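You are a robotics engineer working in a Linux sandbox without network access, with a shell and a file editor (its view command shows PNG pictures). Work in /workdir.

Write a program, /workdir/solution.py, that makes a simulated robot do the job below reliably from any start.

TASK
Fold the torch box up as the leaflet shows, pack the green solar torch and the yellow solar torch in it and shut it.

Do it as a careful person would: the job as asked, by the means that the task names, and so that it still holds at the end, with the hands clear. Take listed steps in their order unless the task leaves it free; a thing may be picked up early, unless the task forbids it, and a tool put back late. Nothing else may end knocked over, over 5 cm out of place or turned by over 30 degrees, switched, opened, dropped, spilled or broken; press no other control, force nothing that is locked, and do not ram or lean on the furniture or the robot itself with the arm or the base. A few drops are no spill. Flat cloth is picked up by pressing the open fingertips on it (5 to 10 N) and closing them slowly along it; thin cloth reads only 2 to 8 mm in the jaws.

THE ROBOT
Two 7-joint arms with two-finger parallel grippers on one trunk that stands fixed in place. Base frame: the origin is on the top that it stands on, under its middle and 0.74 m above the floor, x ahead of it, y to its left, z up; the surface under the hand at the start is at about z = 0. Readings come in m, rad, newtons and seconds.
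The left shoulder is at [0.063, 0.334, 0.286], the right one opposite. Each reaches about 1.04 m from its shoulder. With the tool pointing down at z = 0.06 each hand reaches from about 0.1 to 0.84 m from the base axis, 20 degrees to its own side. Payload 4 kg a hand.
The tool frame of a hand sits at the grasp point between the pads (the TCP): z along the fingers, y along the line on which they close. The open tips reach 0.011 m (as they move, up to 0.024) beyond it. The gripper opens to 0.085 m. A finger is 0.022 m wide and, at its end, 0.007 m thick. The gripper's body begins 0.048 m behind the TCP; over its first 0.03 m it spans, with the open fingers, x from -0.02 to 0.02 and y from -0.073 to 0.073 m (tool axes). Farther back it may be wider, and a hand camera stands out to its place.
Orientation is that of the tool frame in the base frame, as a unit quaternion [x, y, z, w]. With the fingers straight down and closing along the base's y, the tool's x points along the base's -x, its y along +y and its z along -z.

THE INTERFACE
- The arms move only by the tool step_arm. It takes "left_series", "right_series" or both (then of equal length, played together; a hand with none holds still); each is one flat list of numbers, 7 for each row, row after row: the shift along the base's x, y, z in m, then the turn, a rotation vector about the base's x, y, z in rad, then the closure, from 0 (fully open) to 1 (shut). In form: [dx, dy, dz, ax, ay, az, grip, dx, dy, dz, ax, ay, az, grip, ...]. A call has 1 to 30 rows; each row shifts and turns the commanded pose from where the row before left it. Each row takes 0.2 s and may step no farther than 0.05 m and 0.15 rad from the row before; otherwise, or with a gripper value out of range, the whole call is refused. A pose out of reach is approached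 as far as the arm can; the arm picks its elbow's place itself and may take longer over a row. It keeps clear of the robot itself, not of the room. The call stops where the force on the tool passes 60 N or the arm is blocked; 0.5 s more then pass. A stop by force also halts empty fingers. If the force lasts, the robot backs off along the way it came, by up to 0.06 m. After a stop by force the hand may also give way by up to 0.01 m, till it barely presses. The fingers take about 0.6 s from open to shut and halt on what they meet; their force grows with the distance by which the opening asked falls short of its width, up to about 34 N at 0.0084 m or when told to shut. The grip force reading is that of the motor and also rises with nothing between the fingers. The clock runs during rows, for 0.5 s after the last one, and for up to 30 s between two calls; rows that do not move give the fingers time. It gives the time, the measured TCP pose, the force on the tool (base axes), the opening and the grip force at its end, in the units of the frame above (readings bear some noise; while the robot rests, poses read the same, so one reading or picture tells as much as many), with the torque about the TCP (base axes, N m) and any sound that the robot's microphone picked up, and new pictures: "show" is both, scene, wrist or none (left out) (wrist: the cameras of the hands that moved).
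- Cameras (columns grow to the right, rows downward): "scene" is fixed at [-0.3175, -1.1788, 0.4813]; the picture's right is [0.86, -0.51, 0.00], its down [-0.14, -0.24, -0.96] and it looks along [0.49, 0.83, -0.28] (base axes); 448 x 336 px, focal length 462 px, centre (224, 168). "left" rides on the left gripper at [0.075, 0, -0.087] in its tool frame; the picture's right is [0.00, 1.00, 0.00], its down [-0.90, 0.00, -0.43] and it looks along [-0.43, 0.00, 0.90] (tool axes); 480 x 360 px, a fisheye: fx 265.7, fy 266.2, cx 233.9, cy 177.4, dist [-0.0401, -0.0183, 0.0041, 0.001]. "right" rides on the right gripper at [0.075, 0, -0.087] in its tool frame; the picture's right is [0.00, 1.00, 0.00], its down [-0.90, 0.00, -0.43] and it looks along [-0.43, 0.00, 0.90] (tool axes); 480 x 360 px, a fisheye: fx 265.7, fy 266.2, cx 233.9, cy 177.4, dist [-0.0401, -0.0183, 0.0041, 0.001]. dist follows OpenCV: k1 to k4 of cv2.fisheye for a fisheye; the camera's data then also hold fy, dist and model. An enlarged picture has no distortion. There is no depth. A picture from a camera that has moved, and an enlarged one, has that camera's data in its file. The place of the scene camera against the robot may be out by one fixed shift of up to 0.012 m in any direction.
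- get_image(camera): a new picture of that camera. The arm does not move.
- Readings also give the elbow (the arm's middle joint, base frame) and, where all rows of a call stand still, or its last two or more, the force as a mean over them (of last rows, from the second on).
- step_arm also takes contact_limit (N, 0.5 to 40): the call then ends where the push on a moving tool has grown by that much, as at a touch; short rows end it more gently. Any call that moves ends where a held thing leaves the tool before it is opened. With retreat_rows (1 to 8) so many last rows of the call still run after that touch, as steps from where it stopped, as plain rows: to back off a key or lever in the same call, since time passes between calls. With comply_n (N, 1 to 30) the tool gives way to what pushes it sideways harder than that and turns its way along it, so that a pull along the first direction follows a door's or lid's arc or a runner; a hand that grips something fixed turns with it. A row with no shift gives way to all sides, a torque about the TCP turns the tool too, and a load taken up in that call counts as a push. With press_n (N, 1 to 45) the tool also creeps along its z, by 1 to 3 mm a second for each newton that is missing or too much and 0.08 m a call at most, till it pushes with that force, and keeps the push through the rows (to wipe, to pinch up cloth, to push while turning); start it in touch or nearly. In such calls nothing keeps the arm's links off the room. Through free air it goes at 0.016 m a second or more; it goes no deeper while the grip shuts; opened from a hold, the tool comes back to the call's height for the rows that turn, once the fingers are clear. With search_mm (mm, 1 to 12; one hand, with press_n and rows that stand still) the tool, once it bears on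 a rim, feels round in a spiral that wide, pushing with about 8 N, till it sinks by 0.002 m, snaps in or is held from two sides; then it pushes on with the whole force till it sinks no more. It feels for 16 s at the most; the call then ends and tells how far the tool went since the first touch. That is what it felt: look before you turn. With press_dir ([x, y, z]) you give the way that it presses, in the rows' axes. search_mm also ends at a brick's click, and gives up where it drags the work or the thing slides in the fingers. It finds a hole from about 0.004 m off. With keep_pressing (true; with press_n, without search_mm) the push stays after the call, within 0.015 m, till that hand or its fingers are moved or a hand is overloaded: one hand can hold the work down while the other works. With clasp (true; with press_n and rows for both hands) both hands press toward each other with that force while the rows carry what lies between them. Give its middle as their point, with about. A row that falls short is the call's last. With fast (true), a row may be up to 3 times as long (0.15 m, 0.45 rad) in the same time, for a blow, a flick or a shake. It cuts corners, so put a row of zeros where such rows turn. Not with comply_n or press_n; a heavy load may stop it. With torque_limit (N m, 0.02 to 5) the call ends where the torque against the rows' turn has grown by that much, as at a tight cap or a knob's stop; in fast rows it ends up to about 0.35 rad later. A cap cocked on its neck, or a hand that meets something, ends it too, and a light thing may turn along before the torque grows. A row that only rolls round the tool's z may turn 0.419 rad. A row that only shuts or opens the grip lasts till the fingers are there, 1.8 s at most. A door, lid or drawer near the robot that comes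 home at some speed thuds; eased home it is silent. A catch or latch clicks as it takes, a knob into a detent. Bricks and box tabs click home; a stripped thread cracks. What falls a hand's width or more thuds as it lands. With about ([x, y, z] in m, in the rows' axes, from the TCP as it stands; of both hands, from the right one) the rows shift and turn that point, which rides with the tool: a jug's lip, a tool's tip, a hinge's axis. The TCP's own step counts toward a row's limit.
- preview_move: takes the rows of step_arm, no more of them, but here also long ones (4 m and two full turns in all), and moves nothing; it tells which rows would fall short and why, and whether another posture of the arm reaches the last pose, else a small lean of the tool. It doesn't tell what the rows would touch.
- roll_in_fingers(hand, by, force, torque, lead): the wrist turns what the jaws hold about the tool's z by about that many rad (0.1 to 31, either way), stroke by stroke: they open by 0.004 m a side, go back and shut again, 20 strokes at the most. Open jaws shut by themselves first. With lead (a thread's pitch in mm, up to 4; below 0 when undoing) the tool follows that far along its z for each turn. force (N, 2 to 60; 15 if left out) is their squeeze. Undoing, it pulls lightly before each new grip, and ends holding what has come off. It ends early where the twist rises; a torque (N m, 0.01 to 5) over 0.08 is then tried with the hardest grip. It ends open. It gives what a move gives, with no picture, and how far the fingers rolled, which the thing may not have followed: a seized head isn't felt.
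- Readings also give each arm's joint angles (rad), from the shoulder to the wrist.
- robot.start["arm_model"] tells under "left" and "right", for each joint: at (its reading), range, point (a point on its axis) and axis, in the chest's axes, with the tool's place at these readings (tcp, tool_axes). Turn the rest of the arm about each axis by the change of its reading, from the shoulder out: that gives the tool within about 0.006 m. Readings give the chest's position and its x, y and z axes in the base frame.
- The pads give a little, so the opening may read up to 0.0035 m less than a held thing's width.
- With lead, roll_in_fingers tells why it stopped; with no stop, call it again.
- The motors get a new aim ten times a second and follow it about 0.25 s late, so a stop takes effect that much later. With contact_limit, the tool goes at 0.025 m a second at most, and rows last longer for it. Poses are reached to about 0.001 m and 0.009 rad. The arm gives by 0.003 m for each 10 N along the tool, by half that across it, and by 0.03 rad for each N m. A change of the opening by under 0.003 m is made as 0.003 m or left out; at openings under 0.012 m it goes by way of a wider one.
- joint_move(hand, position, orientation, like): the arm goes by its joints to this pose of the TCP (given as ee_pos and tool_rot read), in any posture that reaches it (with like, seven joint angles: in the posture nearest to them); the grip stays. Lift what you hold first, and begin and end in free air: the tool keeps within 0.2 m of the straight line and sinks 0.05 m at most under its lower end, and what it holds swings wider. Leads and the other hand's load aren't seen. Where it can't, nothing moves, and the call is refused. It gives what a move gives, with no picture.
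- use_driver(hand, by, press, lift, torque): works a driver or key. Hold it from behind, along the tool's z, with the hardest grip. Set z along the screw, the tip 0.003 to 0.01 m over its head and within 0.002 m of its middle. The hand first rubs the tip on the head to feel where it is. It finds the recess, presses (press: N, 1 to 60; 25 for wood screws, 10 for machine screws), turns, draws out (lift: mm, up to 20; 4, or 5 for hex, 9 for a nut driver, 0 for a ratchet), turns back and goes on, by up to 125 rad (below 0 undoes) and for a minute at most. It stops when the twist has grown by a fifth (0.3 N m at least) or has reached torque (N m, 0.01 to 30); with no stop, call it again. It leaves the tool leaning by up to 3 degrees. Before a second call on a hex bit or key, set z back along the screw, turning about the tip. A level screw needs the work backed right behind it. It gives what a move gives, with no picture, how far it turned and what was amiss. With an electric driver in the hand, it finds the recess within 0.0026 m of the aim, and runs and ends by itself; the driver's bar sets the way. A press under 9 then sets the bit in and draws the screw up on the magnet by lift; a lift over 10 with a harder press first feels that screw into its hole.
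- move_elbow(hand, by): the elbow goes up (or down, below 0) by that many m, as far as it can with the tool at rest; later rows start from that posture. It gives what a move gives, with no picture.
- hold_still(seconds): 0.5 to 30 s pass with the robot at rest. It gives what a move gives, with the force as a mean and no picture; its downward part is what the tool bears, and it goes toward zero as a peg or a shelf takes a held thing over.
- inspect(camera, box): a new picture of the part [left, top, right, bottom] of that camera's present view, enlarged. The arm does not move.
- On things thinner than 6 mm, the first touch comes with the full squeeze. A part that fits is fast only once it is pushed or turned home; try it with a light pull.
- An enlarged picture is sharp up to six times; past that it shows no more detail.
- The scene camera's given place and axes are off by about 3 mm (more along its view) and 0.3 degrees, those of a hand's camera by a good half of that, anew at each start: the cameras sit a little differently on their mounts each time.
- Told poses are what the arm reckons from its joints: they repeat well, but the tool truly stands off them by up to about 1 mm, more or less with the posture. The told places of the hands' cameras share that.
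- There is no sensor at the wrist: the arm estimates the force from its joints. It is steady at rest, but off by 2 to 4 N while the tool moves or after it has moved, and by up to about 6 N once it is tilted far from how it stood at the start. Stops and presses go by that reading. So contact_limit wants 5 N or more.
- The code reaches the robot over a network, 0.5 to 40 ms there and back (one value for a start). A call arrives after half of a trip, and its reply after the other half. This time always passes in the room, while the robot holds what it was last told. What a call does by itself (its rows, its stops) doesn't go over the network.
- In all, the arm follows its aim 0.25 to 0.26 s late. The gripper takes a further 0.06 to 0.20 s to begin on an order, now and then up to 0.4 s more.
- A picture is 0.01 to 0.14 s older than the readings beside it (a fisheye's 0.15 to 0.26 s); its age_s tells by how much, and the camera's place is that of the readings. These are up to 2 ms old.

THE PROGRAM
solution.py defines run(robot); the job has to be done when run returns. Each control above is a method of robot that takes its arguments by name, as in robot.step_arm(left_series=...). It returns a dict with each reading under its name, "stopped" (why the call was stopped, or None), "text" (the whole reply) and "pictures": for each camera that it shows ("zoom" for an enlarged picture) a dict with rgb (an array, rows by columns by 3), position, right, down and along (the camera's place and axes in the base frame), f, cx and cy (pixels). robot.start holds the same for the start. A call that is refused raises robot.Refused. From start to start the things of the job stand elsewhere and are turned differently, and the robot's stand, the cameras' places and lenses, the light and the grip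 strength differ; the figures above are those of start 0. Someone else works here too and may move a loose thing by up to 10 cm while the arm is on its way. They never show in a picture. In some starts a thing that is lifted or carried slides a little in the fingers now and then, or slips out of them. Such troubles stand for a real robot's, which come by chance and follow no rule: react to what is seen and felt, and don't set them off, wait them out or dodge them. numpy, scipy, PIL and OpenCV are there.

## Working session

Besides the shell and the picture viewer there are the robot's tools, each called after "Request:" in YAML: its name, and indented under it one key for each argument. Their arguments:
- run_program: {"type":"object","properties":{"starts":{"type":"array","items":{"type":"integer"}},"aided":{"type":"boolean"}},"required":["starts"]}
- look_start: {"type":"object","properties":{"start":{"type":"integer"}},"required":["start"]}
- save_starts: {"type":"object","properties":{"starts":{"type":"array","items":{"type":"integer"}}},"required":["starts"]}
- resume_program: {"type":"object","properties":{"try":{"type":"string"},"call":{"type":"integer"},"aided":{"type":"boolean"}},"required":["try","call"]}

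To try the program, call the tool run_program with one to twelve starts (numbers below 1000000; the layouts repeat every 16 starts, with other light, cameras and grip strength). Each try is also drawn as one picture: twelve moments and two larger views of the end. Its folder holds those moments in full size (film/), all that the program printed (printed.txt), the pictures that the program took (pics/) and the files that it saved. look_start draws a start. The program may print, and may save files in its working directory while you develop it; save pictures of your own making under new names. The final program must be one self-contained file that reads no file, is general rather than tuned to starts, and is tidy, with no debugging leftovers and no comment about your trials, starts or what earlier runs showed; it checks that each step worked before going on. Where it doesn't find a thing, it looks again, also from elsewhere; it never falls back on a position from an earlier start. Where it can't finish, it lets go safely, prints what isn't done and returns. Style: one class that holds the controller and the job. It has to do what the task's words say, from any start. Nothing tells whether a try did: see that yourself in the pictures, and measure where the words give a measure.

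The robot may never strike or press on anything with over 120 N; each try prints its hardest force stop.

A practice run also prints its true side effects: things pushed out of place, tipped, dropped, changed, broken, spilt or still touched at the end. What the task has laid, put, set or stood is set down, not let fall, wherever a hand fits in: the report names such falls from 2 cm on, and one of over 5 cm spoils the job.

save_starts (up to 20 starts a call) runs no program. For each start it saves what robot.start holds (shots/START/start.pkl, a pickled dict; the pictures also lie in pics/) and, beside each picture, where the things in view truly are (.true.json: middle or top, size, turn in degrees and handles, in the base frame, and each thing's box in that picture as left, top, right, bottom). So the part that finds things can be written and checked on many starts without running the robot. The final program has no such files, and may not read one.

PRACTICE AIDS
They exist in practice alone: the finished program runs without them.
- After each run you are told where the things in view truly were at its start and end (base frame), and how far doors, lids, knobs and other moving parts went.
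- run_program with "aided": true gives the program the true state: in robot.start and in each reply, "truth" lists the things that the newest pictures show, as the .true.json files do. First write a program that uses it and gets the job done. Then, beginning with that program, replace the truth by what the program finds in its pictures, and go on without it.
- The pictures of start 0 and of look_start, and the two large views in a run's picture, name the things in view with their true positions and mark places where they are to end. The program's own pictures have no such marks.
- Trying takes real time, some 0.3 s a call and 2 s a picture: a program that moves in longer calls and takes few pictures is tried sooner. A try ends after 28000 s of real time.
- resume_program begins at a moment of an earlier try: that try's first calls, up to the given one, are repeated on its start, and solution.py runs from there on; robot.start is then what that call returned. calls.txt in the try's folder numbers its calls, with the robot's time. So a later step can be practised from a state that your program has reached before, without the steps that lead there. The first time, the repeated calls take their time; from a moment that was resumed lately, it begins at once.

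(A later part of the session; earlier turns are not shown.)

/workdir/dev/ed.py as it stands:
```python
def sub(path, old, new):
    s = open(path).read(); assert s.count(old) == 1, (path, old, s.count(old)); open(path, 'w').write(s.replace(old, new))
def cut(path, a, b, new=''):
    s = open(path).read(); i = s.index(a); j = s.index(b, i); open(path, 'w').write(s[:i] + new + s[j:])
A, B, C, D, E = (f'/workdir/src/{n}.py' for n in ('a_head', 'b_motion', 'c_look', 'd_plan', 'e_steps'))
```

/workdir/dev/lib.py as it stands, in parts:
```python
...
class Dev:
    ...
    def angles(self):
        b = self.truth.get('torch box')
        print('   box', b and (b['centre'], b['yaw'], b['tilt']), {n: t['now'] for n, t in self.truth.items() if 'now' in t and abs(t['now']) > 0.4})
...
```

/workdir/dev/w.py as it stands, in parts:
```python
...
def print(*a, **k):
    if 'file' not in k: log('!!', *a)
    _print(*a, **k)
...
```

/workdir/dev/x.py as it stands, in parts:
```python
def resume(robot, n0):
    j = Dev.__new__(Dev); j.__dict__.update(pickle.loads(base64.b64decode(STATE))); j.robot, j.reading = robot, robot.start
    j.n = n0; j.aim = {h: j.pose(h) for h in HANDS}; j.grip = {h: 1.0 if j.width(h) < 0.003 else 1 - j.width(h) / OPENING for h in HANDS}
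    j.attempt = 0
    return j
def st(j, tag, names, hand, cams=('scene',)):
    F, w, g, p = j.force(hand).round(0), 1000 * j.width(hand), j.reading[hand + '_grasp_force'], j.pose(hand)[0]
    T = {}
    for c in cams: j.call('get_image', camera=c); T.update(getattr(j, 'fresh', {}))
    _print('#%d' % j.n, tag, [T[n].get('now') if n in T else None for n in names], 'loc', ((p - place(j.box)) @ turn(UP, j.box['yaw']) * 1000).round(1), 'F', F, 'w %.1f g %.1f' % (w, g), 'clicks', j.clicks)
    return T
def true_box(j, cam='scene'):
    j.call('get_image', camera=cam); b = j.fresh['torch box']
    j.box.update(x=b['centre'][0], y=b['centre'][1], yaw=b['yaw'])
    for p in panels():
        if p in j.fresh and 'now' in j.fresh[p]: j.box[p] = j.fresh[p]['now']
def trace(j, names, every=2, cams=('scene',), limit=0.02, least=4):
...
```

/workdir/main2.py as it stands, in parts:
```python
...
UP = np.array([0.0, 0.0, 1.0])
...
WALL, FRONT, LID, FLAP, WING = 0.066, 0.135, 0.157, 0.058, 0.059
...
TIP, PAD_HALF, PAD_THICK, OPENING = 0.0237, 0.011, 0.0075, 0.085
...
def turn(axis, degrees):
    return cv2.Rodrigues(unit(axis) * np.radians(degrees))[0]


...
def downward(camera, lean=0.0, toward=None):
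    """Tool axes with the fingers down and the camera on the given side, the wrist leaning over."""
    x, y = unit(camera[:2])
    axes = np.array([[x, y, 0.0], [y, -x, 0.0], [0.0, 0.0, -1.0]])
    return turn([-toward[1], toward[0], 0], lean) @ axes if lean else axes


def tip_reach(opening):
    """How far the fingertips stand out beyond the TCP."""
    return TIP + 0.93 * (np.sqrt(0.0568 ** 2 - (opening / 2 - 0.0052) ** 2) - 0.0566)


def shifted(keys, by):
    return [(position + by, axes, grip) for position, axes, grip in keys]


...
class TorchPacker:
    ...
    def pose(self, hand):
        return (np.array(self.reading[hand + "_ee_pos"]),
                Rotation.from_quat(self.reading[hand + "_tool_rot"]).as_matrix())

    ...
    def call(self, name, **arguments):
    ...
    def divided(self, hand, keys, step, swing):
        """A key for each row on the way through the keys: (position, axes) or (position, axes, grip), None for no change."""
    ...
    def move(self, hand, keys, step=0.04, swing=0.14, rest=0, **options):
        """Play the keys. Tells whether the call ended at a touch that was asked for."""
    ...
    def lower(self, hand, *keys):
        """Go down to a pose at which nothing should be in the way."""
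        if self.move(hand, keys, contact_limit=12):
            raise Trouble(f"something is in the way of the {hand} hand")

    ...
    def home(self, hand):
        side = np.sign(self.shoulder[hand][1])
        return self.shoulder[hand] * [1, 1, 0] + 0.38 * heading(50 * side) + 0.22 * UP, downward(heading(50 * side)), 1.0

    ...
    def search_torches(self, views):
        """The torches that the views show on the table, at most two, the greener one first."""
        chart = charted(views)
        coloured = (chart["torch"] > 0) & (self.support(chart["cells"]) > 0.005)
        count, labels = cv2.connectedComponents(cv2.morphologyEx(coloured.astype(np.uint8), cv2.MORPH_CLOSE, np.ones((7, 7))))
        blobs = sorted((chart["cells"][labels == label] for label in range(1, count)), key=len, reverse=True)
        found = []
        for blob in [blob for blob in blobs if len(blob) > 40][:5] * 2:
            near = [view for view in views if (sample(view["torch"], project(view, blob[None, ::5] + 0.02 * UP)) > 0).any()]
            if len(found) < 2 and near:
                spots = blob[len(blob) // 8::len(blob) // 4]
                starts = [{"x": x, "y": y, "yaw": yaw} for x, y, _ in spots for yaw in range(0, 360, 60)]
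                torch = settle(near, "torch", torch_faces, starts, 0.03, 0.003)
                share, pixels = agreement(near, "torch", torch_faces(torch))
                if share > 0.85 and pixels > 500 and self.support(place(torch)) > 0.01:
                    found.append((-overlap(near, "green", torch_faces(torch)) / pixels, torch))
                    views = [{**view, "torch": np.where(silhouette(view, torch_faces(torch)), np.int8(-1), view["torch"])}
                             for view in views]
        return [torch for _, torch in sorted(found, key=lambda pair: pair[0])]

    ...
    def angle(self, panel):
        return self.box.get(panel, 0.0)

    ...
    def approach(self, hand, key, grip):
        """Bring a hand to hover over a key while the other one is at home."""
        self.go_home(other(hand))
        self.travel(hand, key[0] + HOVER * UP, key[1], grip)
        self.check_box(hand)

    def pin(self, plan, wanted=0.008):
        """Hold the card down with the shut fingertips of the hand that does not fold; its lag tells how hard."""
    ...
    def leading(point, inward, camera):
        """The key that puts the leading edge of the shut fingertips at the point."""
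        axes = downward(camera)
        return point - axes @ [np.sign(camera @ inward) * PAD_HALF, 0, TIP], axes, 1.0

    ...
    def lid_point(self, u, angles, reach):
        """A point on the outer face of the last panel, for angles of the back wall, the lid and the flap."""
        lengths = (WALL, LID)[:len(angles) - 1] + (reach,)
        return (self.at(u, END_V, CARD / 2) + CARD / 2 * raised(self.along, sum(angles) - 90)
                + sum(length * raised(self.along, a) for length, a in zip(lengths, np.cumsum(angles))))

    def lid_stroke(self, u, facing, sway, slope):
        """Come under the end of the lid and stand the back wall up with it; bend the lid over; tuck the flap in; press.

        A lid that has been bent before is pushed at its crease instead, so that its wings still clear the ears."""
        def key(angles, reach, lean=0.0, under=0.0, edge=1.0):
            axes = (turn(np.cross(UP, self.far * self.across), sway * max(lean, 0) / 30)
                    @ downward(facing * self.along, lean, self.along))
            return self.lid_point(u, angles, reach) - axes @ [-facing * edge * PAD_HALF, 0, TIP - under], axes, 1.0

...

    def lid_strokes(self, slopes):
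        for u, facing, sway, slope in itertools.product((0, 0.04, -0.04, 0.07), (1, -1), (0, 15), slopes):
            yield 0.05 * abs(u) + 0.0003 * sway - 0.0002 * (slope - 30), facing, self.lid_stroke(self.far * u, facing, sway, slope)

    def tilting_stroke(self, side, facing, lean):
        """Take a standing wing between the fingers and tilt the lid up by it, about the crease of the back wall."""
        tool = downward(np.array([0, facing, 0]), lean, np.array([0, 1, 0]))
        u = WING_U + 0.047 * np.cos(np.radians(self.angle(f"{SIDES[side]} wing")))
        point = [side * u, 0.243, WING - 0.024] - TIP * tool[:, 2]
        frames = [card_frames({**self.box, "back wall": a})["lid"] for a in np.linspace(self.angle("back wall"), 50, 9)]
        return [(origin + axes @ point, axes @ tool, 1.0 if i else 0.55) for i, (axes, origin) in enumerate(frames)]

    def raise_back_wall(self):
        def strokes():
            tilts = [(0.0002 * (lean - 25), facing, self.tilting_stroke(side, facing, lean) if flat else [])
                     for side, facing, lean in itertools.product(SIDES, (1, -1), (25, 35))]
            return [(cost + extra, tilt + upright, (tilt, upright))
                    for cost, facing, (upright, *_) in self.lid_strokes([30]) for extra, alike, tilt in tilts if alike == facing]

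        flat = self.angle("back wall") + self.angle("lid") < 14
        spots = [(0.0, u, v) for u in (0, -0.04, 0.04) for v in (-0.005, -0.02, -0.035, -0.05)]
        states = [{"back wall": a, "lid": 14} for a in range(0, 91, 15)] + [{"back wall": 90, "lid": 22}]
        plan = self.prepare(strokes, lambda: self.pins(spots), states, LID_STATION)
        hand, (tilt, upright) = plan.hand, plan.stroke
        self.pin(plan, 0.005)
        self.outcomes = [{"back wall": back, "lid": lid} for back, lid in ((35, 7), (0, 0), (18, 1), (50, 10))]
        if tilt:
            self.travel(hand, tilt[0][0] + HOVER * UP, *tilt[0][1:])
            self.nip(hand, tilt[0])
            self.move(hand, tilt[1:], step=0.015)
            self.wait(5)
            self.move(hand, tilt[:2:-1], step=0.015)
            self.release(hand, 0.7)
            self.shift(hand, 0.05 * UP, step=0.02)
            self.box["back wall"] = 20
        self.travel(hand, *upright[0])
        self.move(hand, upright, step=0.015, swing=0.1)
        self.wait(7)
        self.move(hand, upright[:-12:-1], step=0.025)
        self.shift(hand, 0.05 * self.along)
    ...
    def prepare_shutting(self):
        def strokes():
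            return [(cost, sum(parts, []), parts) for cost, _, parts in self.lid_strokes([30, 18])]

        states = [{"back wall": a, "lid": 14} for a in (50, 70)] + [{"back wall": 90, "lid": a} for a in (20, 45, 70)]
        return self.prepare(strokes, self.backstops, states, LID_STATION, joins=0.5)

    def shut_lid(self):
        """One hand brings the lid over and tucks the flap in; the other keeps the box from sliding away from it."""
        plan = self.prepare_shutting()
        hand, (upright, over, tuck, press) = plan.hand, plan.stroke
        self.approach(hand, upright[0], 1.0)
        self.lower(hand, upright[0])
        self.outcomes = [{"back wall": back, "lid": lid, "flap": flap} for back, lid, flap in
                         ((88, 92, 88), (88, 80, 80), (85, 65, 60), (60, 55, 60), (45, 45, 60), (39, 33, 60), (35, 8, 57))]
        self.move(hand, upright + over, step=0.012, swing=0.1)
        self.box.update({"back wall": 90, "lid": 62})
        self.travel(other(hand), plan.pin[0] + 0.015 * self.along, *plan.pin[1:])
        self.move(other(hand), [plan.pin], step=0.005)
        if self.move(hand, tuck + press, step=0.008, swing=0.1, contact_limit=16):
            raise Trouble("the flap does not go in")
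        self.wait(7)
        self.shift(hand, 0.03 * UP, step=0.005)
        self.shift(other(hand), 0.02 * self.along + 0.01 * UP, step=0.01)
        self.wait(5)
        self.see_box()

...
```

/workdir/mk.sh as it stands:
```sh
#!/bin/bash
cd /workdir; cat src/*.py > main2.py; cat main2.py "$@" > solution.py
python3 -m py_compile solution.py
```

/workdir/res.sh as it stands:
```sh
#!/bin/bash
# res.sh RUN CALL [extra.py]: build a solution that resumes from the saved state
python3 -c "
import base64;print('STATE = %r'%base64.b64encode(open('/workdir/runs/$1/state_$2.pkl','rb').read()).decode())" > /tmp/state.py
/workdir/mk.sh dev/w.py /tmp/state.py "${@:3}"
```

```bash
cd /workdir; ls runs/074_start167/pics; python3 - <<'EOF'
from PIL import Image
import glob
fs=sorted(glob.glob('runs/074_start167/pics/*.png'))
print(fs)
ims=[Image.open(f).convert('RGB') for f in fs if 'zoom' in f or 'left' in f][-2:]
W=sum(i.width for i in ims); H=max(i.height for i in ims)
o=Image.new('RGB',(W,H)); x=0
for i in ims: o.paste(i,(x,0)); x+=i.width
o.save('a.png')
EOF
```

```text
605_scene.json
605_scene.png
606_left.json
606_left.png
607_right.json
607_right.png
608_zoom.json
608_zoom.png
['runs/074_start167/pics/605_scene.png', 'runs/074_start167/pics/606_left.png', 'runs/074_start167/pics/607_right.png', 'runs/074_start167/pics/608_zoom.png']
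```

View /workdir/a.png

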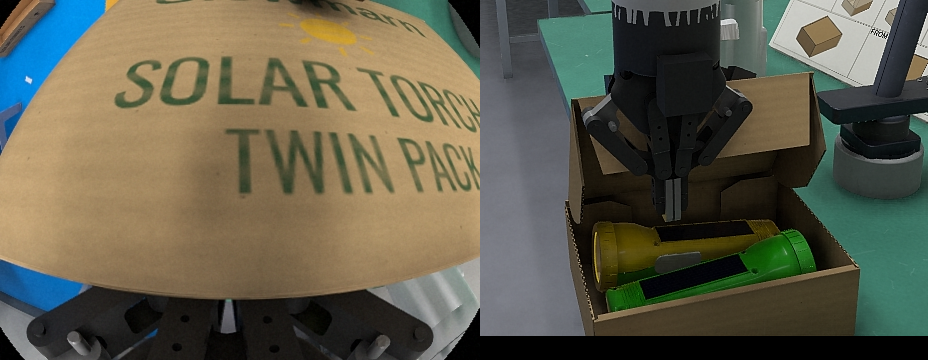

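```bash
cd /workdir; cat > /tmp/e.py <<'EOF'
def run(robot):
    j = resume(robot, 543)
    names = ['back wall','lid','flap','left wing','right wing']
    plan = j.prepare_shutting()
    hand, (upright, over, tuck, press) = plan.hand, plan.stroke
    j.aim[hand] = over[-1][:2]; j.aim['right']=plan.pin[:2]
    print({k:round(float(v),3) for k,v in j.box.items() if k in ('x','y','yaw','flap','back wall','lid')})
    for a,b in ((0,10),(10,11),(11,12)):
        j.move(hand, tuck[a:b], step=0.008, swing=0.1, contact_limit=16)
        T=st(j,'k%d'%b,names,hand); print(T['torch box']['centre'] if 'torch box' in T else None, T['flap']['centre'] if 'flap' in T else None)
        j.call('inspect', camera='scene', box=[120,130,330,336])
EOF
./res.sh 072_start167 517 dev/x.py /tmp/e.py
```

```text
(no output)
```

Request:
resume_program:
  try: "072_start167"
  call: 543
  aided: true

```text
start 167: the program ran to its end; ended at 1160 s after 9 calls; force stops 0; side effects: twin box back is still touched; picture: runs/075_start167/film.png
truly, at the start (base frame, m): torch box middle [0.097, -0.155, 0.001], turned -177.0 degrees; green solar torch middle [0.186, -0.618, 0.024], turned 62.0 degrees; torch box inside top [0.097, -0.156, 0.002], turned -177.0 degrees; yellow solar torch middle [0.03, 0.169, 0.024], turned 95.0 degrees; solar lid middle [0.067, -0.95, 0.005], turned 90.0 degrees; torch box left side middle [0.234, -0.148, 0.001], turned to 0.0 degrees (shut 90.0, open 0.0); torch box left front ear middle [0.228, -0.039, 0.001], turned to -0.0 degrees (shut 90.0, open 0.0); torch box lid flap middle [0.112, -0.488, 0.001], turned to -0.0 degrees (shut 90.0, open 0.0); mirror cone middle [-0.063, -0.95, 0.009], turned 90.0 degrees; torch box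 left back ear middle [0.238, -0.257, 0.001], turned to 0.0 degrees (shut 90.0, open 0.0); lantern globe middle [-0.063, -1.07, 0.03], turned 90.0 degrees
truly, at the end (base frame, m): torch box middle [0.261, 0.148, 0.001], turned 180.0 degrees; green solar torch middle [0.259, 0.167, 0.026], turned 90.0 degrees; yellow solar torch middle [0.259, 0.106, 0.026], turned -91.0 degrees; torch box back wall middle [0.26, 0.066, 0.034], turned to 90.3 degrees (shut 90.0, open 0.0); torch box left back ear middle [0.335, 0.068, 0.034], turned to 90.0 degrees (shut 90.0, open 0.0); torch box lid flap middle [0.261, 0.22, 0.08], turned to 99.7 degrees (shut 90.0, open 0.0); torch box lid middle [0.261, 0.142, 0.088], turned to 74.2 degrees (shut 90.0, open 0.0); torch box wall top middle [0.261, 0.228, 0.067], turned to 85.8 degrees (shut 90.0, open 0.0); torch box front wall middle [0.261, 0.23, 0.034], turned to 89.6 degrees (shut 90.0, open 0.0); torch box right lid wing middle [0.162, 0.153, 0.064], turned to 93.0 degrees (shut 90.0, open 0.0); torch box left lid wing middle [0.361, 0.152, 0.064], turned to 90.1 degrees (shut 90.0, open 0.0); torch box right side middle [0.157, 0.148, 0.034], turned to 89.1 degrees (shut 90.0, open 0.0); torch box left side middle [0.365, 0.147, 0.034], turned to 89.1 degrees (shut 90.0, open 0.0)
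truly, parts that move: torch box left side turns from 90 (shut) to 0 (open) degrees: 0 at the start, 0 to 89.1 on the way, 89.1 at the end; torch box left front ear turns from 90 (shut) to 0 (open) degrees: -0 at the start, -0 to -0 on the way, -0 at the end; torch box lid flap turns from 90 (shut) to 0 (open) degrees: -0 at the start, -0 to 111.2 on the way, 99.7 at the end; torch box left back ear turns from 90 (shut) to 0 (open) degrees: 0 at the start, 0 to 90.1 on the way, 90 at the end; torch box left lid wing turns from 90 (shut) to 0 (open) degrees: 90.2 at the start, 90.1 to 90.2 on the way, 90.1 at the end; torch box wall top turns from 90 (shut) to 0 (open) degrees: 85.8 at the start, 85.8 to 85.8 on the way, 85.8 at the end; torch box lid turns from 90 (shut) to 0 (open) degrees: 5.8 at the start, 5.8 to 75.1 on the way, 74.2 at the end; torch box right lid wing turns from 90 (shut) to 0 (open) degrees: 93 at the start, 93 to 93 on the way, 93 at the end
{'x': 0.259, 'y': 0.148, 'yaw': 179.794, 'flap': 53.909, 'back wall': 29.57, 'lid': 8.766}
#545 k10 [90.0, 75.1, 111.2, 90.1, 93.0] loc [-39.  -83.3  99.5] F [1. 2. 2.] w 0.0 g 24.9 clicks 2
[0.261, 0.147, 0.001] [0.261, 0.214, 0.079]
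#548 k11 [90.4, 74.2, 99.7, 90.1, 93.0] loc [-38.8 -93.7 101.9] F [2. 1. 1.] w 0.0 g 28.3 clicks 2
[0.261, 0.148, 0.001] [0.261, 0.22, 0.08]
#551 k12 [90.3, 74.2, 99.7, 90.1, 93.0] loc [-38.9 -89.2 160.8] F [ 1. -1.  0.] w 0.0 g 28.0 clicks 2
[0.261, 0.148, 0.001] [0.261, 0.22, 0.08]
```

```bash
cd /workdir; cat > /tmp/e.py <<'EOF'
def run(robot):
    j = resume(robot, 543)
    names = ['back wall','lid','flap','left wing','right wing']
    plan = j.prepare_shutting()
    hand, (upright, over, tuck, press) = plan.hand, plan.stroke
    j.aim[hand] = over[-1][:2]; j.aim['right']=plan.pin[:2]
    path = j.divided(hand, tuck, 0.008, 0.1)
    j.move(hand, path[:17], step=0.008, swing=0.1, contact_limit=16); st(j,'17',names,hand)
    for a in range(17,len(path),2):
        j.move(hand, path[a:a+2], step=0.008, swing=0.1, contact_limit=16)
        T=st(j,'k%d'%(a+2),names,hand)
EOF
sed -i 's/path\[:17\]/path[:21]/; s/range(17,/range(21,/' /tmp/e.py
./res.sh 072_start167 517 dev/x.py /tmp/e.py
```

```text
(no output)
```

Request:
resume_program:
  try: "072_start167"
  call: 543
  aided: true

```text
start 167: the program ran to its end; ended at 1164 s after 14 calls; force stops 0; side effects: twin box back is still touched; picture: runs/076_start167/film.png
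truly, at the start (base frame, m): torch box middle [0.097, -0.155, 0.001], turned -177.0 degrees; green solar torch middle [0.186, -0.618, 0.024], turned 62.0 degrees; torch box inside top [0.097, -0.156, 0.002], turned -177.0 degrees; yellow solar torch middle [0.03, 0.169, 0.024], turned 95.0 degrees; solar lid middle [0.067, -0.95, 0.005], turned 90.0 degrees; torch box left side middle [0.234, -0.148, 0.001], turned to 0.0 degrees (shut 90.0, open 0.0); torch box left front ear middle [0.228, -0.039, 0.001], turned to -0.0 degrees (shut 90.0, open 0.0); torch box lid flap middle [0.112, -0.488, 0.001], turned to -0.0 degrees (shut 90.0, open 0.0); mirror cone middle [-0.063, -0.95, 0.009], turned 90.0 degrees; torch box left back ear middle [0.238, -0.257, 0.001], turned to 0.0 degrees (shut 90.0, open 0.0); lantern globe middle [-0.063, -1.07, 0.03], turned 90.0 degrees
truly, at the end (base frame, m): torch box middle [0.261, 0.148, 0.001], turned 180.0 degrees; green solar torch middle [0.259, 0.167, 0.026], turned 90.0 degrees; yellow solar torch middle [0.259, 0.106, 0.026], turned -91.0 degrees; torch box back wall middle [0.26, 0.066, 0.034], turned to 90.2 degrees (shut 90.0, open 0.0); torch box lid flap middle [0.261, 0.22, 0.08], turned to 99.6 degrees (shut 90.0, open 0.0); torch box lid middle [0.261, 0.142, 0.088], turned to 74.2 degrees (shut 90.0, open 0.0); torch box wall top middle [0.261, 0.228, 0.067], turned to 85.8 degrees (shut 90.0, open 0.0); torch box left lid wing middle [0.361, 0.152, 0.064], turned to 90.1 degrees (shut 90.0, open 0.0); torch box front wall middle [0.261, 0.23, 0.034], turned to 89.6 degrees (shut 90.0, open 0.0); torch box right lid wing middle [0.162, 0.153, 0.064], turned to 93.0 degrees (shut 90.0, open 0.0); torch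 box right side middle [0.157, 0.148, 0.034], turned to 89.1 degrees (shut 90.0, open 0.0); torch box left side middle [0.365, 0.147, 0.034], turned to 89.1 degrees (shut 90.0, open 0.0)
truly, parts that move: torch box left side turns from 90 (shut) to 0 (open) degrees: 0 at the start, 0 to 89.1 on the way, 89.1 at the end; torch box left front ear turns from 90 (shut) to 0 (open) degrees: -0 at the start, -0 to -0 on the way, -0 at the end; torch box lid flap turns from 90 (shut) to 0 (open) degrees: -0 at the start, -0 to 99.7 on the way, 99.6 at the end; torch box left back ear turns from 90 (shut) to 0 (open) degrees: 0 at the start, 0 to 90.1 on the way, 90 at the end; torch box back wall turns from 90 (shut) to 0 (open) degrees: 90.4 at the start, 90.2 to 90.4 on the way, 90.2 at the end; torch box lid turns from 90 (shut) to 0 (open) degrees: 61.9 at the start, 61.9 to 74.2 on the way, 74.2 at the end; torch box wall top turns from 90 (shut) to 0 (open) degrees: 85.8 at the start, 85.8 to 85.8 on the way, 85.8 at the end; torch box left lid wing turns from 90 (shut) to 0 (open) degrees: 90.1 at the start, 90.1 to 90.1 on the way, 90.1 at the end
#545 17 [90.4, 74.2, 99.7, 90.1, 93.0] loc [-38.8 -92.5 116.6] F [2. 2. 1.] w 0.0 g 28.1 clicks 2
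#547 k23 [90.3, 74.2, 99.7, 90.1, 93.0] loc [-39.2 -91.5 131.7] F [-0.  2.  0.] w 0.0 g 28.4 clicks 2
#549 k25 [90.3, 74.2, 99.7, 90.1, 93.0] loc [-38.4 -90.4 146.1] F [ 0.  0. -2.] w 0.0 g 28.2 clicks 2
#551 k27 [90.3, 74.2, 99.7, 90.1, 93.0] loc [-38.8 -88.6 160.6] F [0. 0. 0.] w 0.0 g 28.5 clicks 2
#553 k29 [90.3, 74.2, 99.7, 90.1, 93.0] loc [-38.8 -73.1 162.3] F [1. 1. 1.] w 0.0 g 28.4 clicks 2
#555 k31 [90.3, 74.2, 99.7, 90.1, 93.0] loc [-38.5 -58.1 163.5] F [-0.  0.  1.] w 0.0 g 27.6 clicks 2
#557 k33 [90.2, 74.2, 99.6, 90.1, 93.0] loc [-37.9 -51.  165.1] F [ 1.  1. -1.] w 0.0 g 27.8 clicks 2
```

```bash
cd /workdir; cat > /tmp/e.py <<'EOF'
def run(robot):
    j = resume(robot, 544)
    names = ['back wall','lid','flap','left wing','right wing']
    st(j,'544',names,'left'); print(j.pose('left')[1])
    j.call('inspect', camera='scene', box=[120,130,330,336])
EOF
./res.sh 072_start167 517 dev/x.py /tmp/e.py
```

```text
(no output)
```

Request:
resume_program:
  try: "072_start167"
  call: 544
  aided: true

```text
start 167: the program ran to its end; ended at 1158 s after 2 calls; force stops 0; side effects: twin box flap is still touched; twin box back is still touched; picture: runs/077_start167/film.png
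truly, at the start (base frame, m): torch box middle [0.097, -0.155, 0.001], turned -177.0 degrees; green solar torch middle [0.186, -0.618, 0.024], turned 62.0 degrees; torch box inside top [0.097, -0.156, 0.002], turned -177.0 degrees; yellow solar torch middle [0.03, 0.169, 0.024], turned 95.0 degrees; solar lid middle [0.067, -0.95, 0.005], turned 90.0 degrees; torch box left side middle [0.234, -0.148, 0.001], turned to 0.0 degrees (shut 90.0, open 0.0); torch box left front ear middle [0.228, -0.039, 0.001], turned to -0.0 degrees (shut 90.0, open 0.0); torch box lid flap middle [0.112, -0.488, 0.001], turned to -0.0 degrees (shut 90.0, open 0.0); mirror cone middle [-0.063, -0.95, 0.009], turned 90.0 degrees; torch box left back ear middle [0.238, -0.257, 0.001], turned to 0.0 degrees (shut 90.0, open 0.0); lantern globe middle [-0.063, -1.07, 0.03], turned 90.0 degrees
truly, at the end (base frame, m): torch box middle [0.261, 0.147, 0.001], turned 180.0 degrees; green solar torch middle [0.259, 0.167, 0.026], turned 90.0 degrees; yellow solar torch middle [0.259, 0.105, 0.026], turned -91.0 degrees; torch box back wall middle [0.26, 0.065, 0.034], turned to 90.0 degrees (shut 90.0, open 0.0); torch box lid flap middle [0.261, 0.191, 0.155], turned to 102.5 degrees (shut 90.0, open 0.0); torch box right back ear middle [0.186, 0.068, 0.034], turned to 89.6 degrees (shut 90.0, open 0.0); torch box left back ear middle [0.335, 0.067, 0.034], turned to 89.6 degrees (shut 90.0, open 0.0); torch box lid middle [0.26, 0.12, 0.123], turned to 44.1 degrees (shut 90.0, open 0.0); torch box wall top middle [0.261, 0.227, 0.067], turned to 85.8 degrees (shut 90.0, open 0.0); torch box left lid wing middle [0.36, 0.141, 0.108], turned to 90.1 degrees (shut 90.0, open 0.0);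 torch box front wall middle [0.261, 0.23, 0.034], turned to 89.6 degrees (shut 90.0, open 0.0); torch box right side middle [0.157, 0.148, 0.034], turned to 89.1 degrees (shut 90.0, open 0.0); torch box right lid wing middle [0.162, 0.142, 0.108], turned to 93.0 degrees (shut 90.0, open 0.0); torch box left side middle [0.365, 0.147, 0.034], turned to 89.1 degrees (shut 90.0, open 0.0)
truly, parts that move: torch box left side turns from 90 (shut) to 0 (open) degrees: 0 at the start, 0 to 89.1 on the way, 89.1 at the end; torch box left front ear turns from 90 (shut) to 0 (open) degrees: -0 at the start, -0 to -0 on the way, -0 at the end; torch box lid flap turns from 90 (shut) to 0 (open) degrees: -0 at the start, -0 to 102.5 on the way, 102.5 at the end; torch box left back ear turns from 90 (shut) to 0 (open) degrees: 0 at the start, 0 to 90.1 on the way, 89.6 at the end; torch box back wall turns from 90 (shut) to 0 (open) degrees: 90.4 at the start, 90 to 90.4 on the way, 90 at the end; torch box lid turns from 90 (shut) to 0 (open) degrees: 61.9 at the start, 44.1 to 61.9 on the way, 44.1 at the end; torch box wall top turns from 90 (shut) to 0 (open) degrees: 85.8 at the start, 85.8 to 85.8 on the way, 85.8 at the end; torch box left lid wing turns from 90 (shut) to 0 (open) degrees: 90.1 at the start, 90.1 to 90.1 on the way, 90.1 at the end
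#545 544 [90.0, 44.1, 102.5, 90.1, 93.0] loc [-39.  -66.  163.2] F [0. 2. 1.] w 0.0 g 25.0 clicks 2
[[ 0.001 -1.    -0.001]
 [-0.997 -0.001 -0.072]
 [ 0.072  0.001 -0.997]]
```

```bash
cd /workdir; cat > /tmp/e.py <<'EOF'
def run(robot):
    j = resume(robot, 543)
    names = ['back wall','lid','flap','left wing','right wing']
    hand='left'
    upright, over, tuck, press = j.lid_stroke(-0.04, -1 if j.pose(hand)[1][:,0]@j.along<0 else 1, 0, 30)
    print(j.pose(hand)[0]-over[-1][0])
    j.aim[hand] = over[-1][:2]
    path = j.divided(hand, tuck, 0.008, 0.1)
    j.move(hand, path[:30], step=0.008, swing=0.1, contact_limit=16); st(j,'30',names,hand)
EOF
./res.sh 072_start167 517 dev/x.py /tmp/e.py
```

```text
(no output)
```

Request:
resume_program:
  try: "072_start167"
  call: 543
  aided: true

```text
start 167: the program ran to its end; ended at 1158 s after 2 calls; force stops 0; side effects: twin box back is still touched; picture: runs/078_start167/film.png
truly, at the start (base frame, m): torch box middle [0.097, -0.155, 0.001], turned -177.0 degrees; green solar torch middle [0.186, -0.618, 0.024], turned 62.0 degrees; torch box inside top [0.097, -0.156, 0.002], turned -177.0 degrees; yellow solar torch middle [0.03, 0.169, 0.024], turned 95.0 degrees; solar lid middle [0.067, -0.95, 0.005], turned 90.0 degrees; torch box left side middle [0.234, -0.148, 0.001], turned to 0.0 degrees (shut 90.0, open 0.0); torch box left front ear middle [0.228, -0.039, 0.001], turned to -0.0 degrees (shut 90.0, open 0.0); torch box lid flap middle [0.112, -0.488, 0.001], turned to -0.0 degrees (shut 90.0, open 0.0); mirror cone middle [-0.063, -0.95, 0.009], turned 90.0 degrees; torch box left back ear middle [0.238, -0.257, 0.001], turned to 0.0 degrees (shut 90.0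, open 0.0); lantern globe middle [-0.063, -1.07, 0.03], turned 90.0 degrees
truly, at the end (base frame, m): torch box middle [0.261, 0.148, 0.001], turned 180.0 degrees; green solar torch middle [0.259, 0.167, 0.026], turned 90.0 degrees; yellow solar torch middle [0.259, 0.106, 0.026], turned -91.0 degrees; torch box back wall middle [0.26, 0.066, 0.034], turned to 90.3 degrees (shut 90.0, open 0.0); torch box lid flap middle [0.261, 0.22, 0.081], turned to 99.8 degrees (shut 90.0, open 0.0); torch box lid middle [0.261, 0.141, 0.088], turned to 73.9 degrees (shut 90.0, open 0.0); torch box wall top middle [0.261, 0.228, 0.067], turned to 85.8 degrees (shut 90.0, open 0.0); torch box left lid wing middle [0.36, 0.152, 0.065], turned to 90.1 degrees (shut 90.0, open 0.0); torch box front wall middle [0.261, 0.23, 0.034], turned to 89.6 degrees (shut 90.0, open 0.0); torch box right lid wing middle [0.162, 0.153, 0.065], turned to 93.0 degrees (shut 90.0, open 0.0); torch box right side middle [0.156, 0.148, 0.034], turned to 89.1 degrees (shut 90.0, open 0.0); torch box left side middle [0.365, 0.147, 0.034], turned to 89.1 degrees (shut 90.0, open 0.0)
truly, parts that move: torch box left side turns from 90 (shut) to 0 (open) degrees: 0 at the start, 0 to 89.1 on the way, 89.1 at the end; torch box left front ear turns from 90 (shut) to 0 (open) degrees: -0 at the start, -0 to -0 on the way, -0 at the end; torch box lid flap turns from 90 (shut) to 0 (open) degrees: -0 at the start, -0 to 99.8 on the way, 99.8 at the end; torch box left back ear turns from 90 (shut) to 0 (open) degrees: 0 at the start, 0 to 90.1 on the way, 90 at the end; torch box back wall turns from 90 (shut) to 0 (open) degrees: 90.4 at the start, 90.3 to 90.4 on the way, 90.3 at the end; torch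 box lid turns from 90 (shut) to 0 (open) degrees: 61.9 at the start, 61.9 to 73.9 on the way, 73.9 at the end; torch box wall top turns from 90 (shut) to 0 (open) degrees: 85.8 at the start, 85.8 to 85.8 on the way, 85.8 at the end; torch box left lid wing turns from 90 (shut) to 0 (open) degrees: 90.1 at the start, 90.1 to 90.1 on the way, 90.1 at the end
[-0.001 -0.001 -0.   ]
#545 30 [90.3, 73.9, 99.8, 90.1, 93.0] loc [-38.4 -65.5 163.1] F [-0.  0.  1.] w 0.0 g 28.1 clicks 2
```

```bash
cd /workdir; sed -n 560,582p runs/072_start167/calls.txt | tr '\n' ';'; cat > /tmp/e.py <<'EOF'
def run(robot):
    j = resume(robot, 562)
    names = ['back wall','lid','flap']
    true_box(j); j.box['inner wall']=j.box['wall top']=90
    trace(j, names, every=1, cams=('scene',), limit=0.009)
    try: j.shut_lid()
    except Trouble as t: print(t)
EOF
./res.sh 072_start167 517 dev/x.py /tmp/e.py
```

```text
560 1188.9 s step_arm;561 1189.8 s step_arm;562 1189.9 s get_image;563 1197.7 s step_arm;564 1200.1 s move_elbow;565 1202.3 s step_arm;566 1203.2 s step_arm;567 1203.2 s get_image;568 1207.0 s step_arm;569 1213.6 s step_arm;570 1216.7 s step_arm;571 1218.8 s step_arm;572 1222.1 s step_arm;573 1223.4 s move_elbow;574 1226.7 s step_arm;575 1227.4 s step_arm;576 1228.2 s move_elbow;577 1229.3 s step_arm;578 1237.9 s step_arm;579 1241.3 s step_arm;580 1242.6 s step_arm;581 1244.7 s step_arm;582 1247.9 s step_arm;
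```

Request:
resume_program:
  try: "072_start167"
  call: 562
  aided: true

```text
start 167: the program ran to its end; ended at 1254 s after 52 calls; force stops 0; side effects: twin box back is still touched; twin box flap is still touched; twin green does not stay where it was left; twin box does not stay where it was left; picture: runs/079_start167/film.png
truly, at the start (base frame, m): torch box middle [0.097, -0.155, 0.001], turned -177.0 degrees; green solar torch middle [0.186, -0.618, 0.024], turned 62.0 degrees; torch box inside top [0.097, -0.156, 0.002], turned -177.0 degrees; yellow solar torch middle [0.03, 0.169, 0.024], turned 95.0 degrees; solar lid middle [0.067, -0.95, 0.005], turned 90.0 degrees; torch box left side middle [0.234, -0.148, 0.001], turned to 0.0 degrees (shut 90.0, open 0.0); torch box left front ear middle [0.228, -0.039, 0.001], turned to -0.0 degrees (shut 90.0, open 0.0); torch box lid flap middle [0.112, -0.488, 0.001], turned to -0.0 degrees (shut 90.0, open 0.0); mirror cone middle [-0.063, -0.95, 0.009], turned 90.0 degrees; torch box left back ear middle [0.238, -0.257, 0.001], turned to 0.0 degrees (shut 90.0, open 0.0); lantern globe middle [-0.063, -1.07, 0.03], turned 90.0 degrees
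truly, at the end (base frame, m): torch box middle [0.265, 0.149, 0.013], turned 175.0 degrees; green solar torch middle [0.264, 0.158, 0.039], turned 86.0 degrees; yellow solar torch middle [0.259, 0.097, 0.03], turned -94.0 degrees; torch box back wall middle [0.257, 0.061, 0.033], turned to 86.6 degrees (shut 90.0, open 0.0); torch box lid flap middle [0.269, 0.188, 0.119], turned to 121.2 degrees (shut 90.0, open 0.0); torch box wall top middle [0.272, 0.218, 0.09], turned to 85.8 degrees (shut 90.0, open 0.0); torch box left lid wing middle [0.364, 0.129, 0.087], turned to 89.9 degrees (shut 90.0, open 0.0); torch box left back ear middle [0.332, 0.058, 0.034], turned to 89.4 degrees (shut 90.0, open 0.0); torch box right back ear middle [0.183, 0.072, 0.034], turned to 89.4 degrees (shut 90.0, open 0.0); torch box front wall middle [0.272, 0.225, 0.057], turned to 89.6 degrees (shut 90.0, open 0.0); torch box left side middle [0.368, 0.135, 0.045], turned to 89.1 degrees (shut 90.0, open 0.0); torch box lid middle [0.263, 0.121, 0.107], turned to 70.2 degrees (shut 90.0, open 0.0); torch box right lid wing middle [0.165, 0.147, 0.087], turned to 90.7 degrees (shut 90.0, open 0.0); torch box right side middle [0.161, 0.153, 0.045], turned to 89.1 degrees (shut 90.0, open 0.0)
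truly, parts that move: torch box left side turns from 90 (shut) to 0 (open) degrees: 0 at the start, 0 to 89.1 on the way, 89.1 at the end; torch box left front ear turns from 90 (shut) to 0 (open) degrees: -0 at the start, -0 to -0 on the way, -0 at the end; torch box lid flap turns from 90 (shut) to 0 (open) degrees: -0 at the start, -0 to 137.3 on the way, 121.2 at the end; torch box left back ear turns from 90 (shut) to 0 (open) degrees: 0 at the start, 0 to 89.8 on the way, 89.4 at the end; torch box back wall turns from 90 (shut) to 0 (open) degrees: 83 at the start, 44.9 to 90.2 on the way, 86.6 at the end; torch box right back ear turns from 90 (shut) to 0 (open) degrees: 89.2 at the start, 87.1 to 89.8 on the way, 89.4 at the end; torch box left lid wing turns from 90 (shut) to 0 (open) degrees: 90.1 at the start, 89.9 to 90.1 on the way, 89.9 at the end; torch box wall top turns from 90 (shut) to 0 (open) degrees: 85.8 at the start, 85.8 to 85.8 on the way, 85.8 at the end
#580 k0 [89.7, 62.2, 70.5] loc [-68.9 -65.6 165.9] F [0. 0. 1.] w 0.0 g 24.8 clicks 2
#582 k1 [89.0, 61.9, 70.5] loc [-69.8 -73.8 161.2] F [ 1. -1.  1.] w 0.0 g 24.8 clicks 2
#584 k2 [89.1, 61.1, 70.5] loc [-69.5 -83.8 153.7] F [ 2. -1.  2.] w 0.0 g 25.4 clicks 2
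#586 k3 [89.1, 60.5, 71.2] loc [-69.2 -93.  146.4] F [ 1. -0.  1.] w 0.0 g 24.6 clicks 2
#588 k4 [88.9, 60.2, 82.5] loc [-68.6 -87.6 141.6] F [1. 0. 1.] w 0.0 g 25.3 clicks 2
#590 k5 [88.8, 60.1, 92.8] loc [-69.3 -83.9 136.5] F [1. 2. 2.] w 0.0 g 25.1 clicks 2
#592 k6 [88.7, 59.9, 103.6] loc [-69.1 -78.9 132.5] F [ 2. -0.  1.] w 0.0 g 25.3 clicks 2
#594 k7 [88.7, 61.1, 111.0] loc [-69.4 -76.5 126.6] F [ 1. -1.  1.] w 0.0 g 25.2 clicks 2
#596 k8 [89.0, 65.2, 111.0] loc [-69.1 -79.7 113.5] F [0. 0. 2.] w 0.0 g 24.2 clicks 2
#598 k9 [89.0, 67.4, 108.8] loc [-69.3 -83.1 100.3] F [ 2. -0.  0.] w 0.0 g 28.6 clicks 2
#600 k10 [89.0, 66.4, 97.9] loc [-68.8 -92.4 103.2] F [ 2. -0.  1.] w 0.0 g 28.0 clicks 2
#602 k11 [88.7, 47.9, 83.8] loc [-69.2 -88.2 161.8] F [ 1.  1. -0.] w 0.0 g 24.4 clicks 2
#604 k12 [88.5, 40.4, 115.2] loc [-69.6 -50.2 165.9] F [ 1.  0. -0.] w 0.0 g 24.7 clicks 2
#606 k13 [86.6, 42.0, 137.3] loc [-69.8 -28.2 151.1] F [1. 2. 2.] w 0.0 g 24.9 clicks 2
#608 k14 [83.3, 52.4, 131.3] loc [-71.1 -37.6 137.5] F [ 3. 10. 13.] w 0.0 g 27.7 clicks 2
#610 k15 [86.0, 65.3, 124.9] loc [-72.6 -41.6 122.7] F [ 9. 12. 10.] w 0.0 g 28.3 clicks 2
       box [-3. -1. 14.] -2 9
#612 k16 [86.9, 73.8, 121.5] loc [-73.4 -44.8 110.4] F [10. 18. 15.] w 0.0 g 24.8 clicks 2
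#614 k17 [86.6, 70.2, 121.2] loc [-75.7 -47.8 107.9] F [4. 4. 4.] w 0.0 g 27.9 clicks 2
       box [-4.  1. 13.] -4 8
the flap does not go in
```

```bash
cd /workdir; PYTHONPATH=dev python3 - <<'EOF'
from ed import *
cut(E,'    def lid_stroke(self, u, facing, sway, slope):','    def tilting_stroke','''    def lid_strokes(self, slopes):
        """The ways (cost, u, facing, keys) to come under the end of the lid and stand the back wall up with it.

        A lid that has been bent before is pushed at its crease instead, so that its wings still clear the ears."""
        def key(angles, reach, lean, under=0.0):
            axes = turn(np.cross(UP, self.far * self.across), sway * lean / 30) @ downward(facing * self.along, lean, self.along)
            return self.lid_point(u, angles, reach) - axes @ [-facing * PAD_HALF, 0, TIP - under], axes, 1.0

        low = [angles for angles in ((2, 9), (8, 12), (13, 14), (19, 14), (26, 14), (33, 14))
               if sum(angles) > self.angle("back wall") + self.angle("lid") - 12 or angles[0] > 15]
        for u, facing, sway, slope in itertools.product(self.far * np.array([0, 0.04, -0.04, 0.07]), (1, -1), (0, 15), slopes):
            if self.angle("lid") > 20:
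                keys = [key((back, self.angle("lid")), 0.012, min(130 - 1.3 * back, 30))
                        for back in np.linspace(self.angle("back wall") - 14, 90, 8)]
                keys = shifted(keys[:1], 0.02 * self.along) + keys + [key((90, 36), 0.04, 8)]
            else:
                keys = [key(low[0], LID + 0.045, slope, 0.014)]
                keys += [key(angles, LID, slope, min(0.013 + 0.0005 * angles[0], 0.022)) for angles in low]
                keys += [key((back, 14), LID, 30, 0.022) for back in (40, 46)]
                keys += [key(angles, reach, lean) for angles, reach, lean in
                         (((54, 14), 0.135, 30), ((62, 14), 0.13, 30), ((66, 15), 0.1, 30), ((70, 16), 0.07, 30),
                          ((80, 18), 0.07, 27), ((90, 20), 0.07, 18), ((90, 32), 0.07, 8))]
            yield 0.05 * abs(u) + 0.0003 * sway - 0.0002 * (slope - 30), u, facing, keys

    def shutting_stroke(self, u, first, second):
        """Bend the lid over; then, with one finger on it, tuck the flap in with the other and press the lid home."""
        def fork(angles, reach, offset, opening=0.065):
            return (self.lid_point(u, angles, reach) + (offset * opening or PAD_THICK) * self.along + tip_reach(opening) * UP,
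                    downward(second * self.across), 1 - opening / OPENING)

        over = [self.leading(self.lid_point(u, (90, lid), reach), -self.along, first * self.along)
                for lid, reach in ((42, 0.075), (52, 0.09), (60, 0.11))]
        over += [fork((90, 62), reach, 0, 0) for reach in (0.13, LID)]
        tuck = [fork(angles, reach, 0.5) for angles, reach in
                (((90, 62), LID), ((89, 62, 66), 0.012), ((89, 62, 66), 0.024), ((89, 62, 66), 0.034), ((88, 63, 76), 0.032),
                 ((87, 64, 86), 0.031), ((87, 65, 96), 0.03), ((87, 66, 104), 0.029), ((87, 71, 101), 0.024), ((87, 77, 97), 0.017))]
        return over, tuck + [fork((87, lid), reach, -0.5) for lid, reach in ((81, 0.105), (86, 0.125), (90, 0.139), (93.5, 0.139))]

''')
sub(E,'''            return [(cost + extra, tilt + upright, (tilt, upright))
                    for cost, facing, (upright, *_) in self.lid_strokes([30]) for extra, alike, tilt in tilts if alike == facing]''',
'''            return [(cost + extra, tilt + upright[:-1], (tilt, upright[:-1]))
                    for cost, _, facing, upright in self.lid_strokes([30]) for extra, alike, tilt in tilts if alike == facing]''')
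sub(E,'''            return [(cost, sum(parts, []), parts) for cost, _, parts in self.lid_strokes([30, 18])]
''','''            found = []
            for (cost, u, first, upright), second in itertools.product(self.lid_strokes([30, 18]), (1, -1)):
                over, tuck = self.shutting_stroke(u, first, second)
                found.append((cost, upright + over + tuck, (upright + over, tuck)))
            return found
''')
sub(E,'''        hand, (upright, over, tuck, press) = plan.hand, plan.stroke
        self.approach(hand, upright[0], 1.0)
        self.lower(hand, upright[0])
''','''        hand, (over, tuck) = plan.hand, plan.stroke
        self.approach(hand, over[0], 1.0)
        self.lower(hand, over[0])
''')
sub(E,'self.move(hand, upright + over, step=0.012, swing=0.1)','self.move(hand, over, step=0.012, swing=0.1)')
sub(E,'self.move(hand, tuck + press, step=0.008, swing=0.1, contact_limit=16)','self.move(hand, tuck, step=0.008, contact_limit=16)')
EOF
cat > /tmp/e.py <<'EOF'
def run(robot):
    j = resume(robot, 562)
    names = ['back wall','lid','flap']
    true_box(j); j.box['inner wall']=j.box['wall top']=90
    trace(j, names, every=1, cams=('scene',), limit=0.009)
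    try: j.shut_lid()
    except Trouble as t: print(t)
    st(j,'end',names,'left')
EOF
./res.sh 072_start167 517 dev/x.py /tmp/e.py
```

```text
(no output)
```

Request:
resume_program:
  try: "072_start167"
  call: 562
  aided: true

```text
start 167: the program ran to its end; ended at 1281 s after 58 calls; force stops 0; side effects: none; picture: runs/080_start167/film.png
truly, at the start (base frame, m): torch box middle [0.097, -0.155, 0.001], turned -177.0 degrees; green solar torch middle [0.186, -0.618, 0.024], turned 62.0 degrees; torch box inside top [0.097, -0.156, 0.002], turned -177.0 degrees; yellow solar torch middle [0.03, 0.169, 0.024], turned 95.0 degrees; solar lid middle [0.067, -0.95, 0.005], turned 90.0 degrees; torch box left side middle [0.234, -0.148, 0.001], turned to 0.0 degrees (shut 90.0, open 0.0); torch box left front ear middle [0.228, -0.039, 0.001], turned to -0.0 degrees (shut 90.0, open 0.0); torch box lid flap middle [0.112, -0.488, 0.001], turned to -0.0 degrees (shut 90.0, open 0.0); mirror cone middle [-0.063, -0.95, 0.009], turned 90.0 degrees; torch box left back ear middle [0.238, -0.257, 0.001], turned to 0.0 degrees (shut 90.0, open 0.0); lantern globe middle [-0.063, -1.07, 0.03], turned 90.0 degrees
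truly, at the end (base frame, m): torch box lid middle [0.261, 0.145, 0.069], turned to 90.6 degrees (shut 90.0, open 0.0); torch box back wall middle [0.26, 0.067, 0.034], turned to 88.1 degrees (shut 90.0, open 0.0); torch box wall top middle [0.262, 0.23, 0.067], turned to 85.8 degrees (shut 90.0, open 0.0); torch box right lid wing middle [0.162, 0.15, 0.043], turned to 92.8 degrees (shut 90.0, open 0.0); torch box left lid wing middle [0.361, 0.148, 0.043], turned to 90.1 degrees (shut 90.0, open 0.0); torch box right side middle [0.157, 0.151, 0.034], turned to 89.3 degrees (shut 90.0, open 0.0); torch box left side middle [0.365, 0.149, 0.034], turned to 89.3 degrees (shut 90.0, open 0.0); torch box lid flap middle [0.262, 0.224, 0.042], turned to 89.3 degrees (shut 90.0, open 0.0); torch box inner wall middle [0.262, 0.227, 0.035], turned to 93.6 degrees (shut 90.0, open 0.0); torch box front wall middle [0.262, 0.233, 0.034], turned to 89.6 degrees (shut 90.0, open 0.0)
truly, parts that move: torch box left side turns from 90 (shut) to 0 (open) degrees: 0 at the start, 0 to 89.3 on the way, 89.3 at the end; torch box left front ear turns from 90 (shut) to 0 (open) degrees: -0 at the start, -0 to -0 on the way, -0 at the end; torch box lid flap turns from 90 (shut) to 0 (open) degrees: -0 at the start, -0 to 108.7 on the way, 89.3 at the end; torch box left back ear turns from 90 (shut) to 0 (open) degrees: 0 at the start, 0 to 89.9 on the way, 89.6 at the end; torch box lid turns from 90 (shut) to 0 (open) degrees: 37.6 at the start, 37.6 to 90.6 on the way, 90.6 at the end; torch box right lid wing turns from 90 (shut) to 0 (open) degrees: 92.8 at the start, 92.8 to 92.8 on the way, 92.8 at the end; torch box left lid wing turns from 90 (shut) to 0 (open) degrees: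 90.1 at the start, 90.1 to 90.1 on the way, 90.1 at the end; torch box right back ear turns from 90 (shut) to 0 (open) degrees: 87.1 at the start, 87.1 to 89.6 on the way, 89.5 at the end
#581 k0 [88.4, 55.7, 90.0] loc [-37.9 -22.9 159.1] F [1. 2. 2.] w 66.1 g 0.5 clicks 2
#583 k1 [89.4, 57.5, 80.1] loc [-38.1 -30.8 154.3] F [ 1. -0.  2.] w 65.5 g 0.2 clicks 2
#585 k2 [89.0, 57.5, 76.2] loc [-37.6 -40.6 147.6] F [ 0. -2.  1.] w 65.5 g 0.1 clicks 2
#587 k3 [90.3, 59.5, 71.0] loc [-38.3 -48.3 141.5] F [ 1. -2.  1.] w 65.5 g 0.2 clicks 2
#589 k4 [88.6, 61.7, 77.4] loc [-37.5 -42.1 137.9] F [-0.  1.  1.] w 65.5 g 0.2 clicks 2
#591 k5 [88.6, 61.3, 89.8] loc [-38.1 -35.6 135.2] F [0. 1. 0.] w 65.5 g 0.5 clicks 2
#593 k6 [88.7, 62.1, 98.8] loc [-38.  -31.9 131.2] F [0. 1. 3.] w 66.1 g 0.9 clicks 2
#595 k7 [88.5, 63.2, 106.6] loc [-38.1 -28.7 127.6] F [-1.  0.  2.] w 66.1 g 1.1 clicks 2
#597 k8 [89.3, 67.0, 105.8] loc [-38.1 -32.4 120.8] F [2. 1. 2.] w 66.1 g 1.4 clicks 2
#599 k9 [89.1, 73.5, 108.7] loc [-37.9 -35.4 112.2] F [1. 0. 4.] w 63.7 g 5.1 clicks 2
#601 k10 [89.8, 77.1, 98.4] loc [-37.4 -48.2 108. ] F [ 0. -2.  1.] w 65.5 g 0.1 clicks 2
#603 k11 [90.3, 82.1, 96.4] loc [-37.6 -69.8 101. ] F [ 0. -1. -0.] w 65.5 g 0.3 clicks 2
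#605 k12 [90.3, 86.3, 93.5] loc [-38.1 -84.5  93.1] F [ 1. -1.  1.] w 65.5 g 0.7 clicks 2
#607 k13 [90.3, 90.2, 90.1] loc [-37.4 -84.7  84.4] F [ 1. -1.  2.] w 65.5 g 0.3 clicks 2
#620 end [88.1, 90.6, 89.3] loc [ -39.  -469.2  219.8] F [1. 0. 1.] w 0.0 g 27.7 clicks 2
```

```bash
cd /workdir; PYTHONPATH=dev python3 - <<'EOF'
from ed import *
sub(E,'(((90, 62), LID), ((89, 62, 66), 0.012)','(((90, 62), LID - 0.006), ((89, 62, 66), 0.012)')
sub(E,'((87, 77, 97), 0.017)','((87, 77, 92), 0.017)')
sub(E,'for reach in (0.13, LID)]','for reach in (0.13, LID - 0.003)]')
EOF
cat > /tmp/e.py <<'EOF'
def run(robot):
    j = resume(robot, 517)
    names = ['back wall','lid','flap']
    try: j.shut_lid()
    except Trouble as t: print(t)
    st(j,'end',names,'left'); print(j.note, j.maxf)
EOF
./res.sh 072_start167 517 dev/x.py /tmp/e.py; (export OMP_NUM_THREADS=1 OPENBLAS_NUM_THREADS=1; python3 dev/sim.py 0 1 3 4 5 7 8 9 11 14 > /tmp/s1.txt 2>&1 &)
```

```text
(no output)
```

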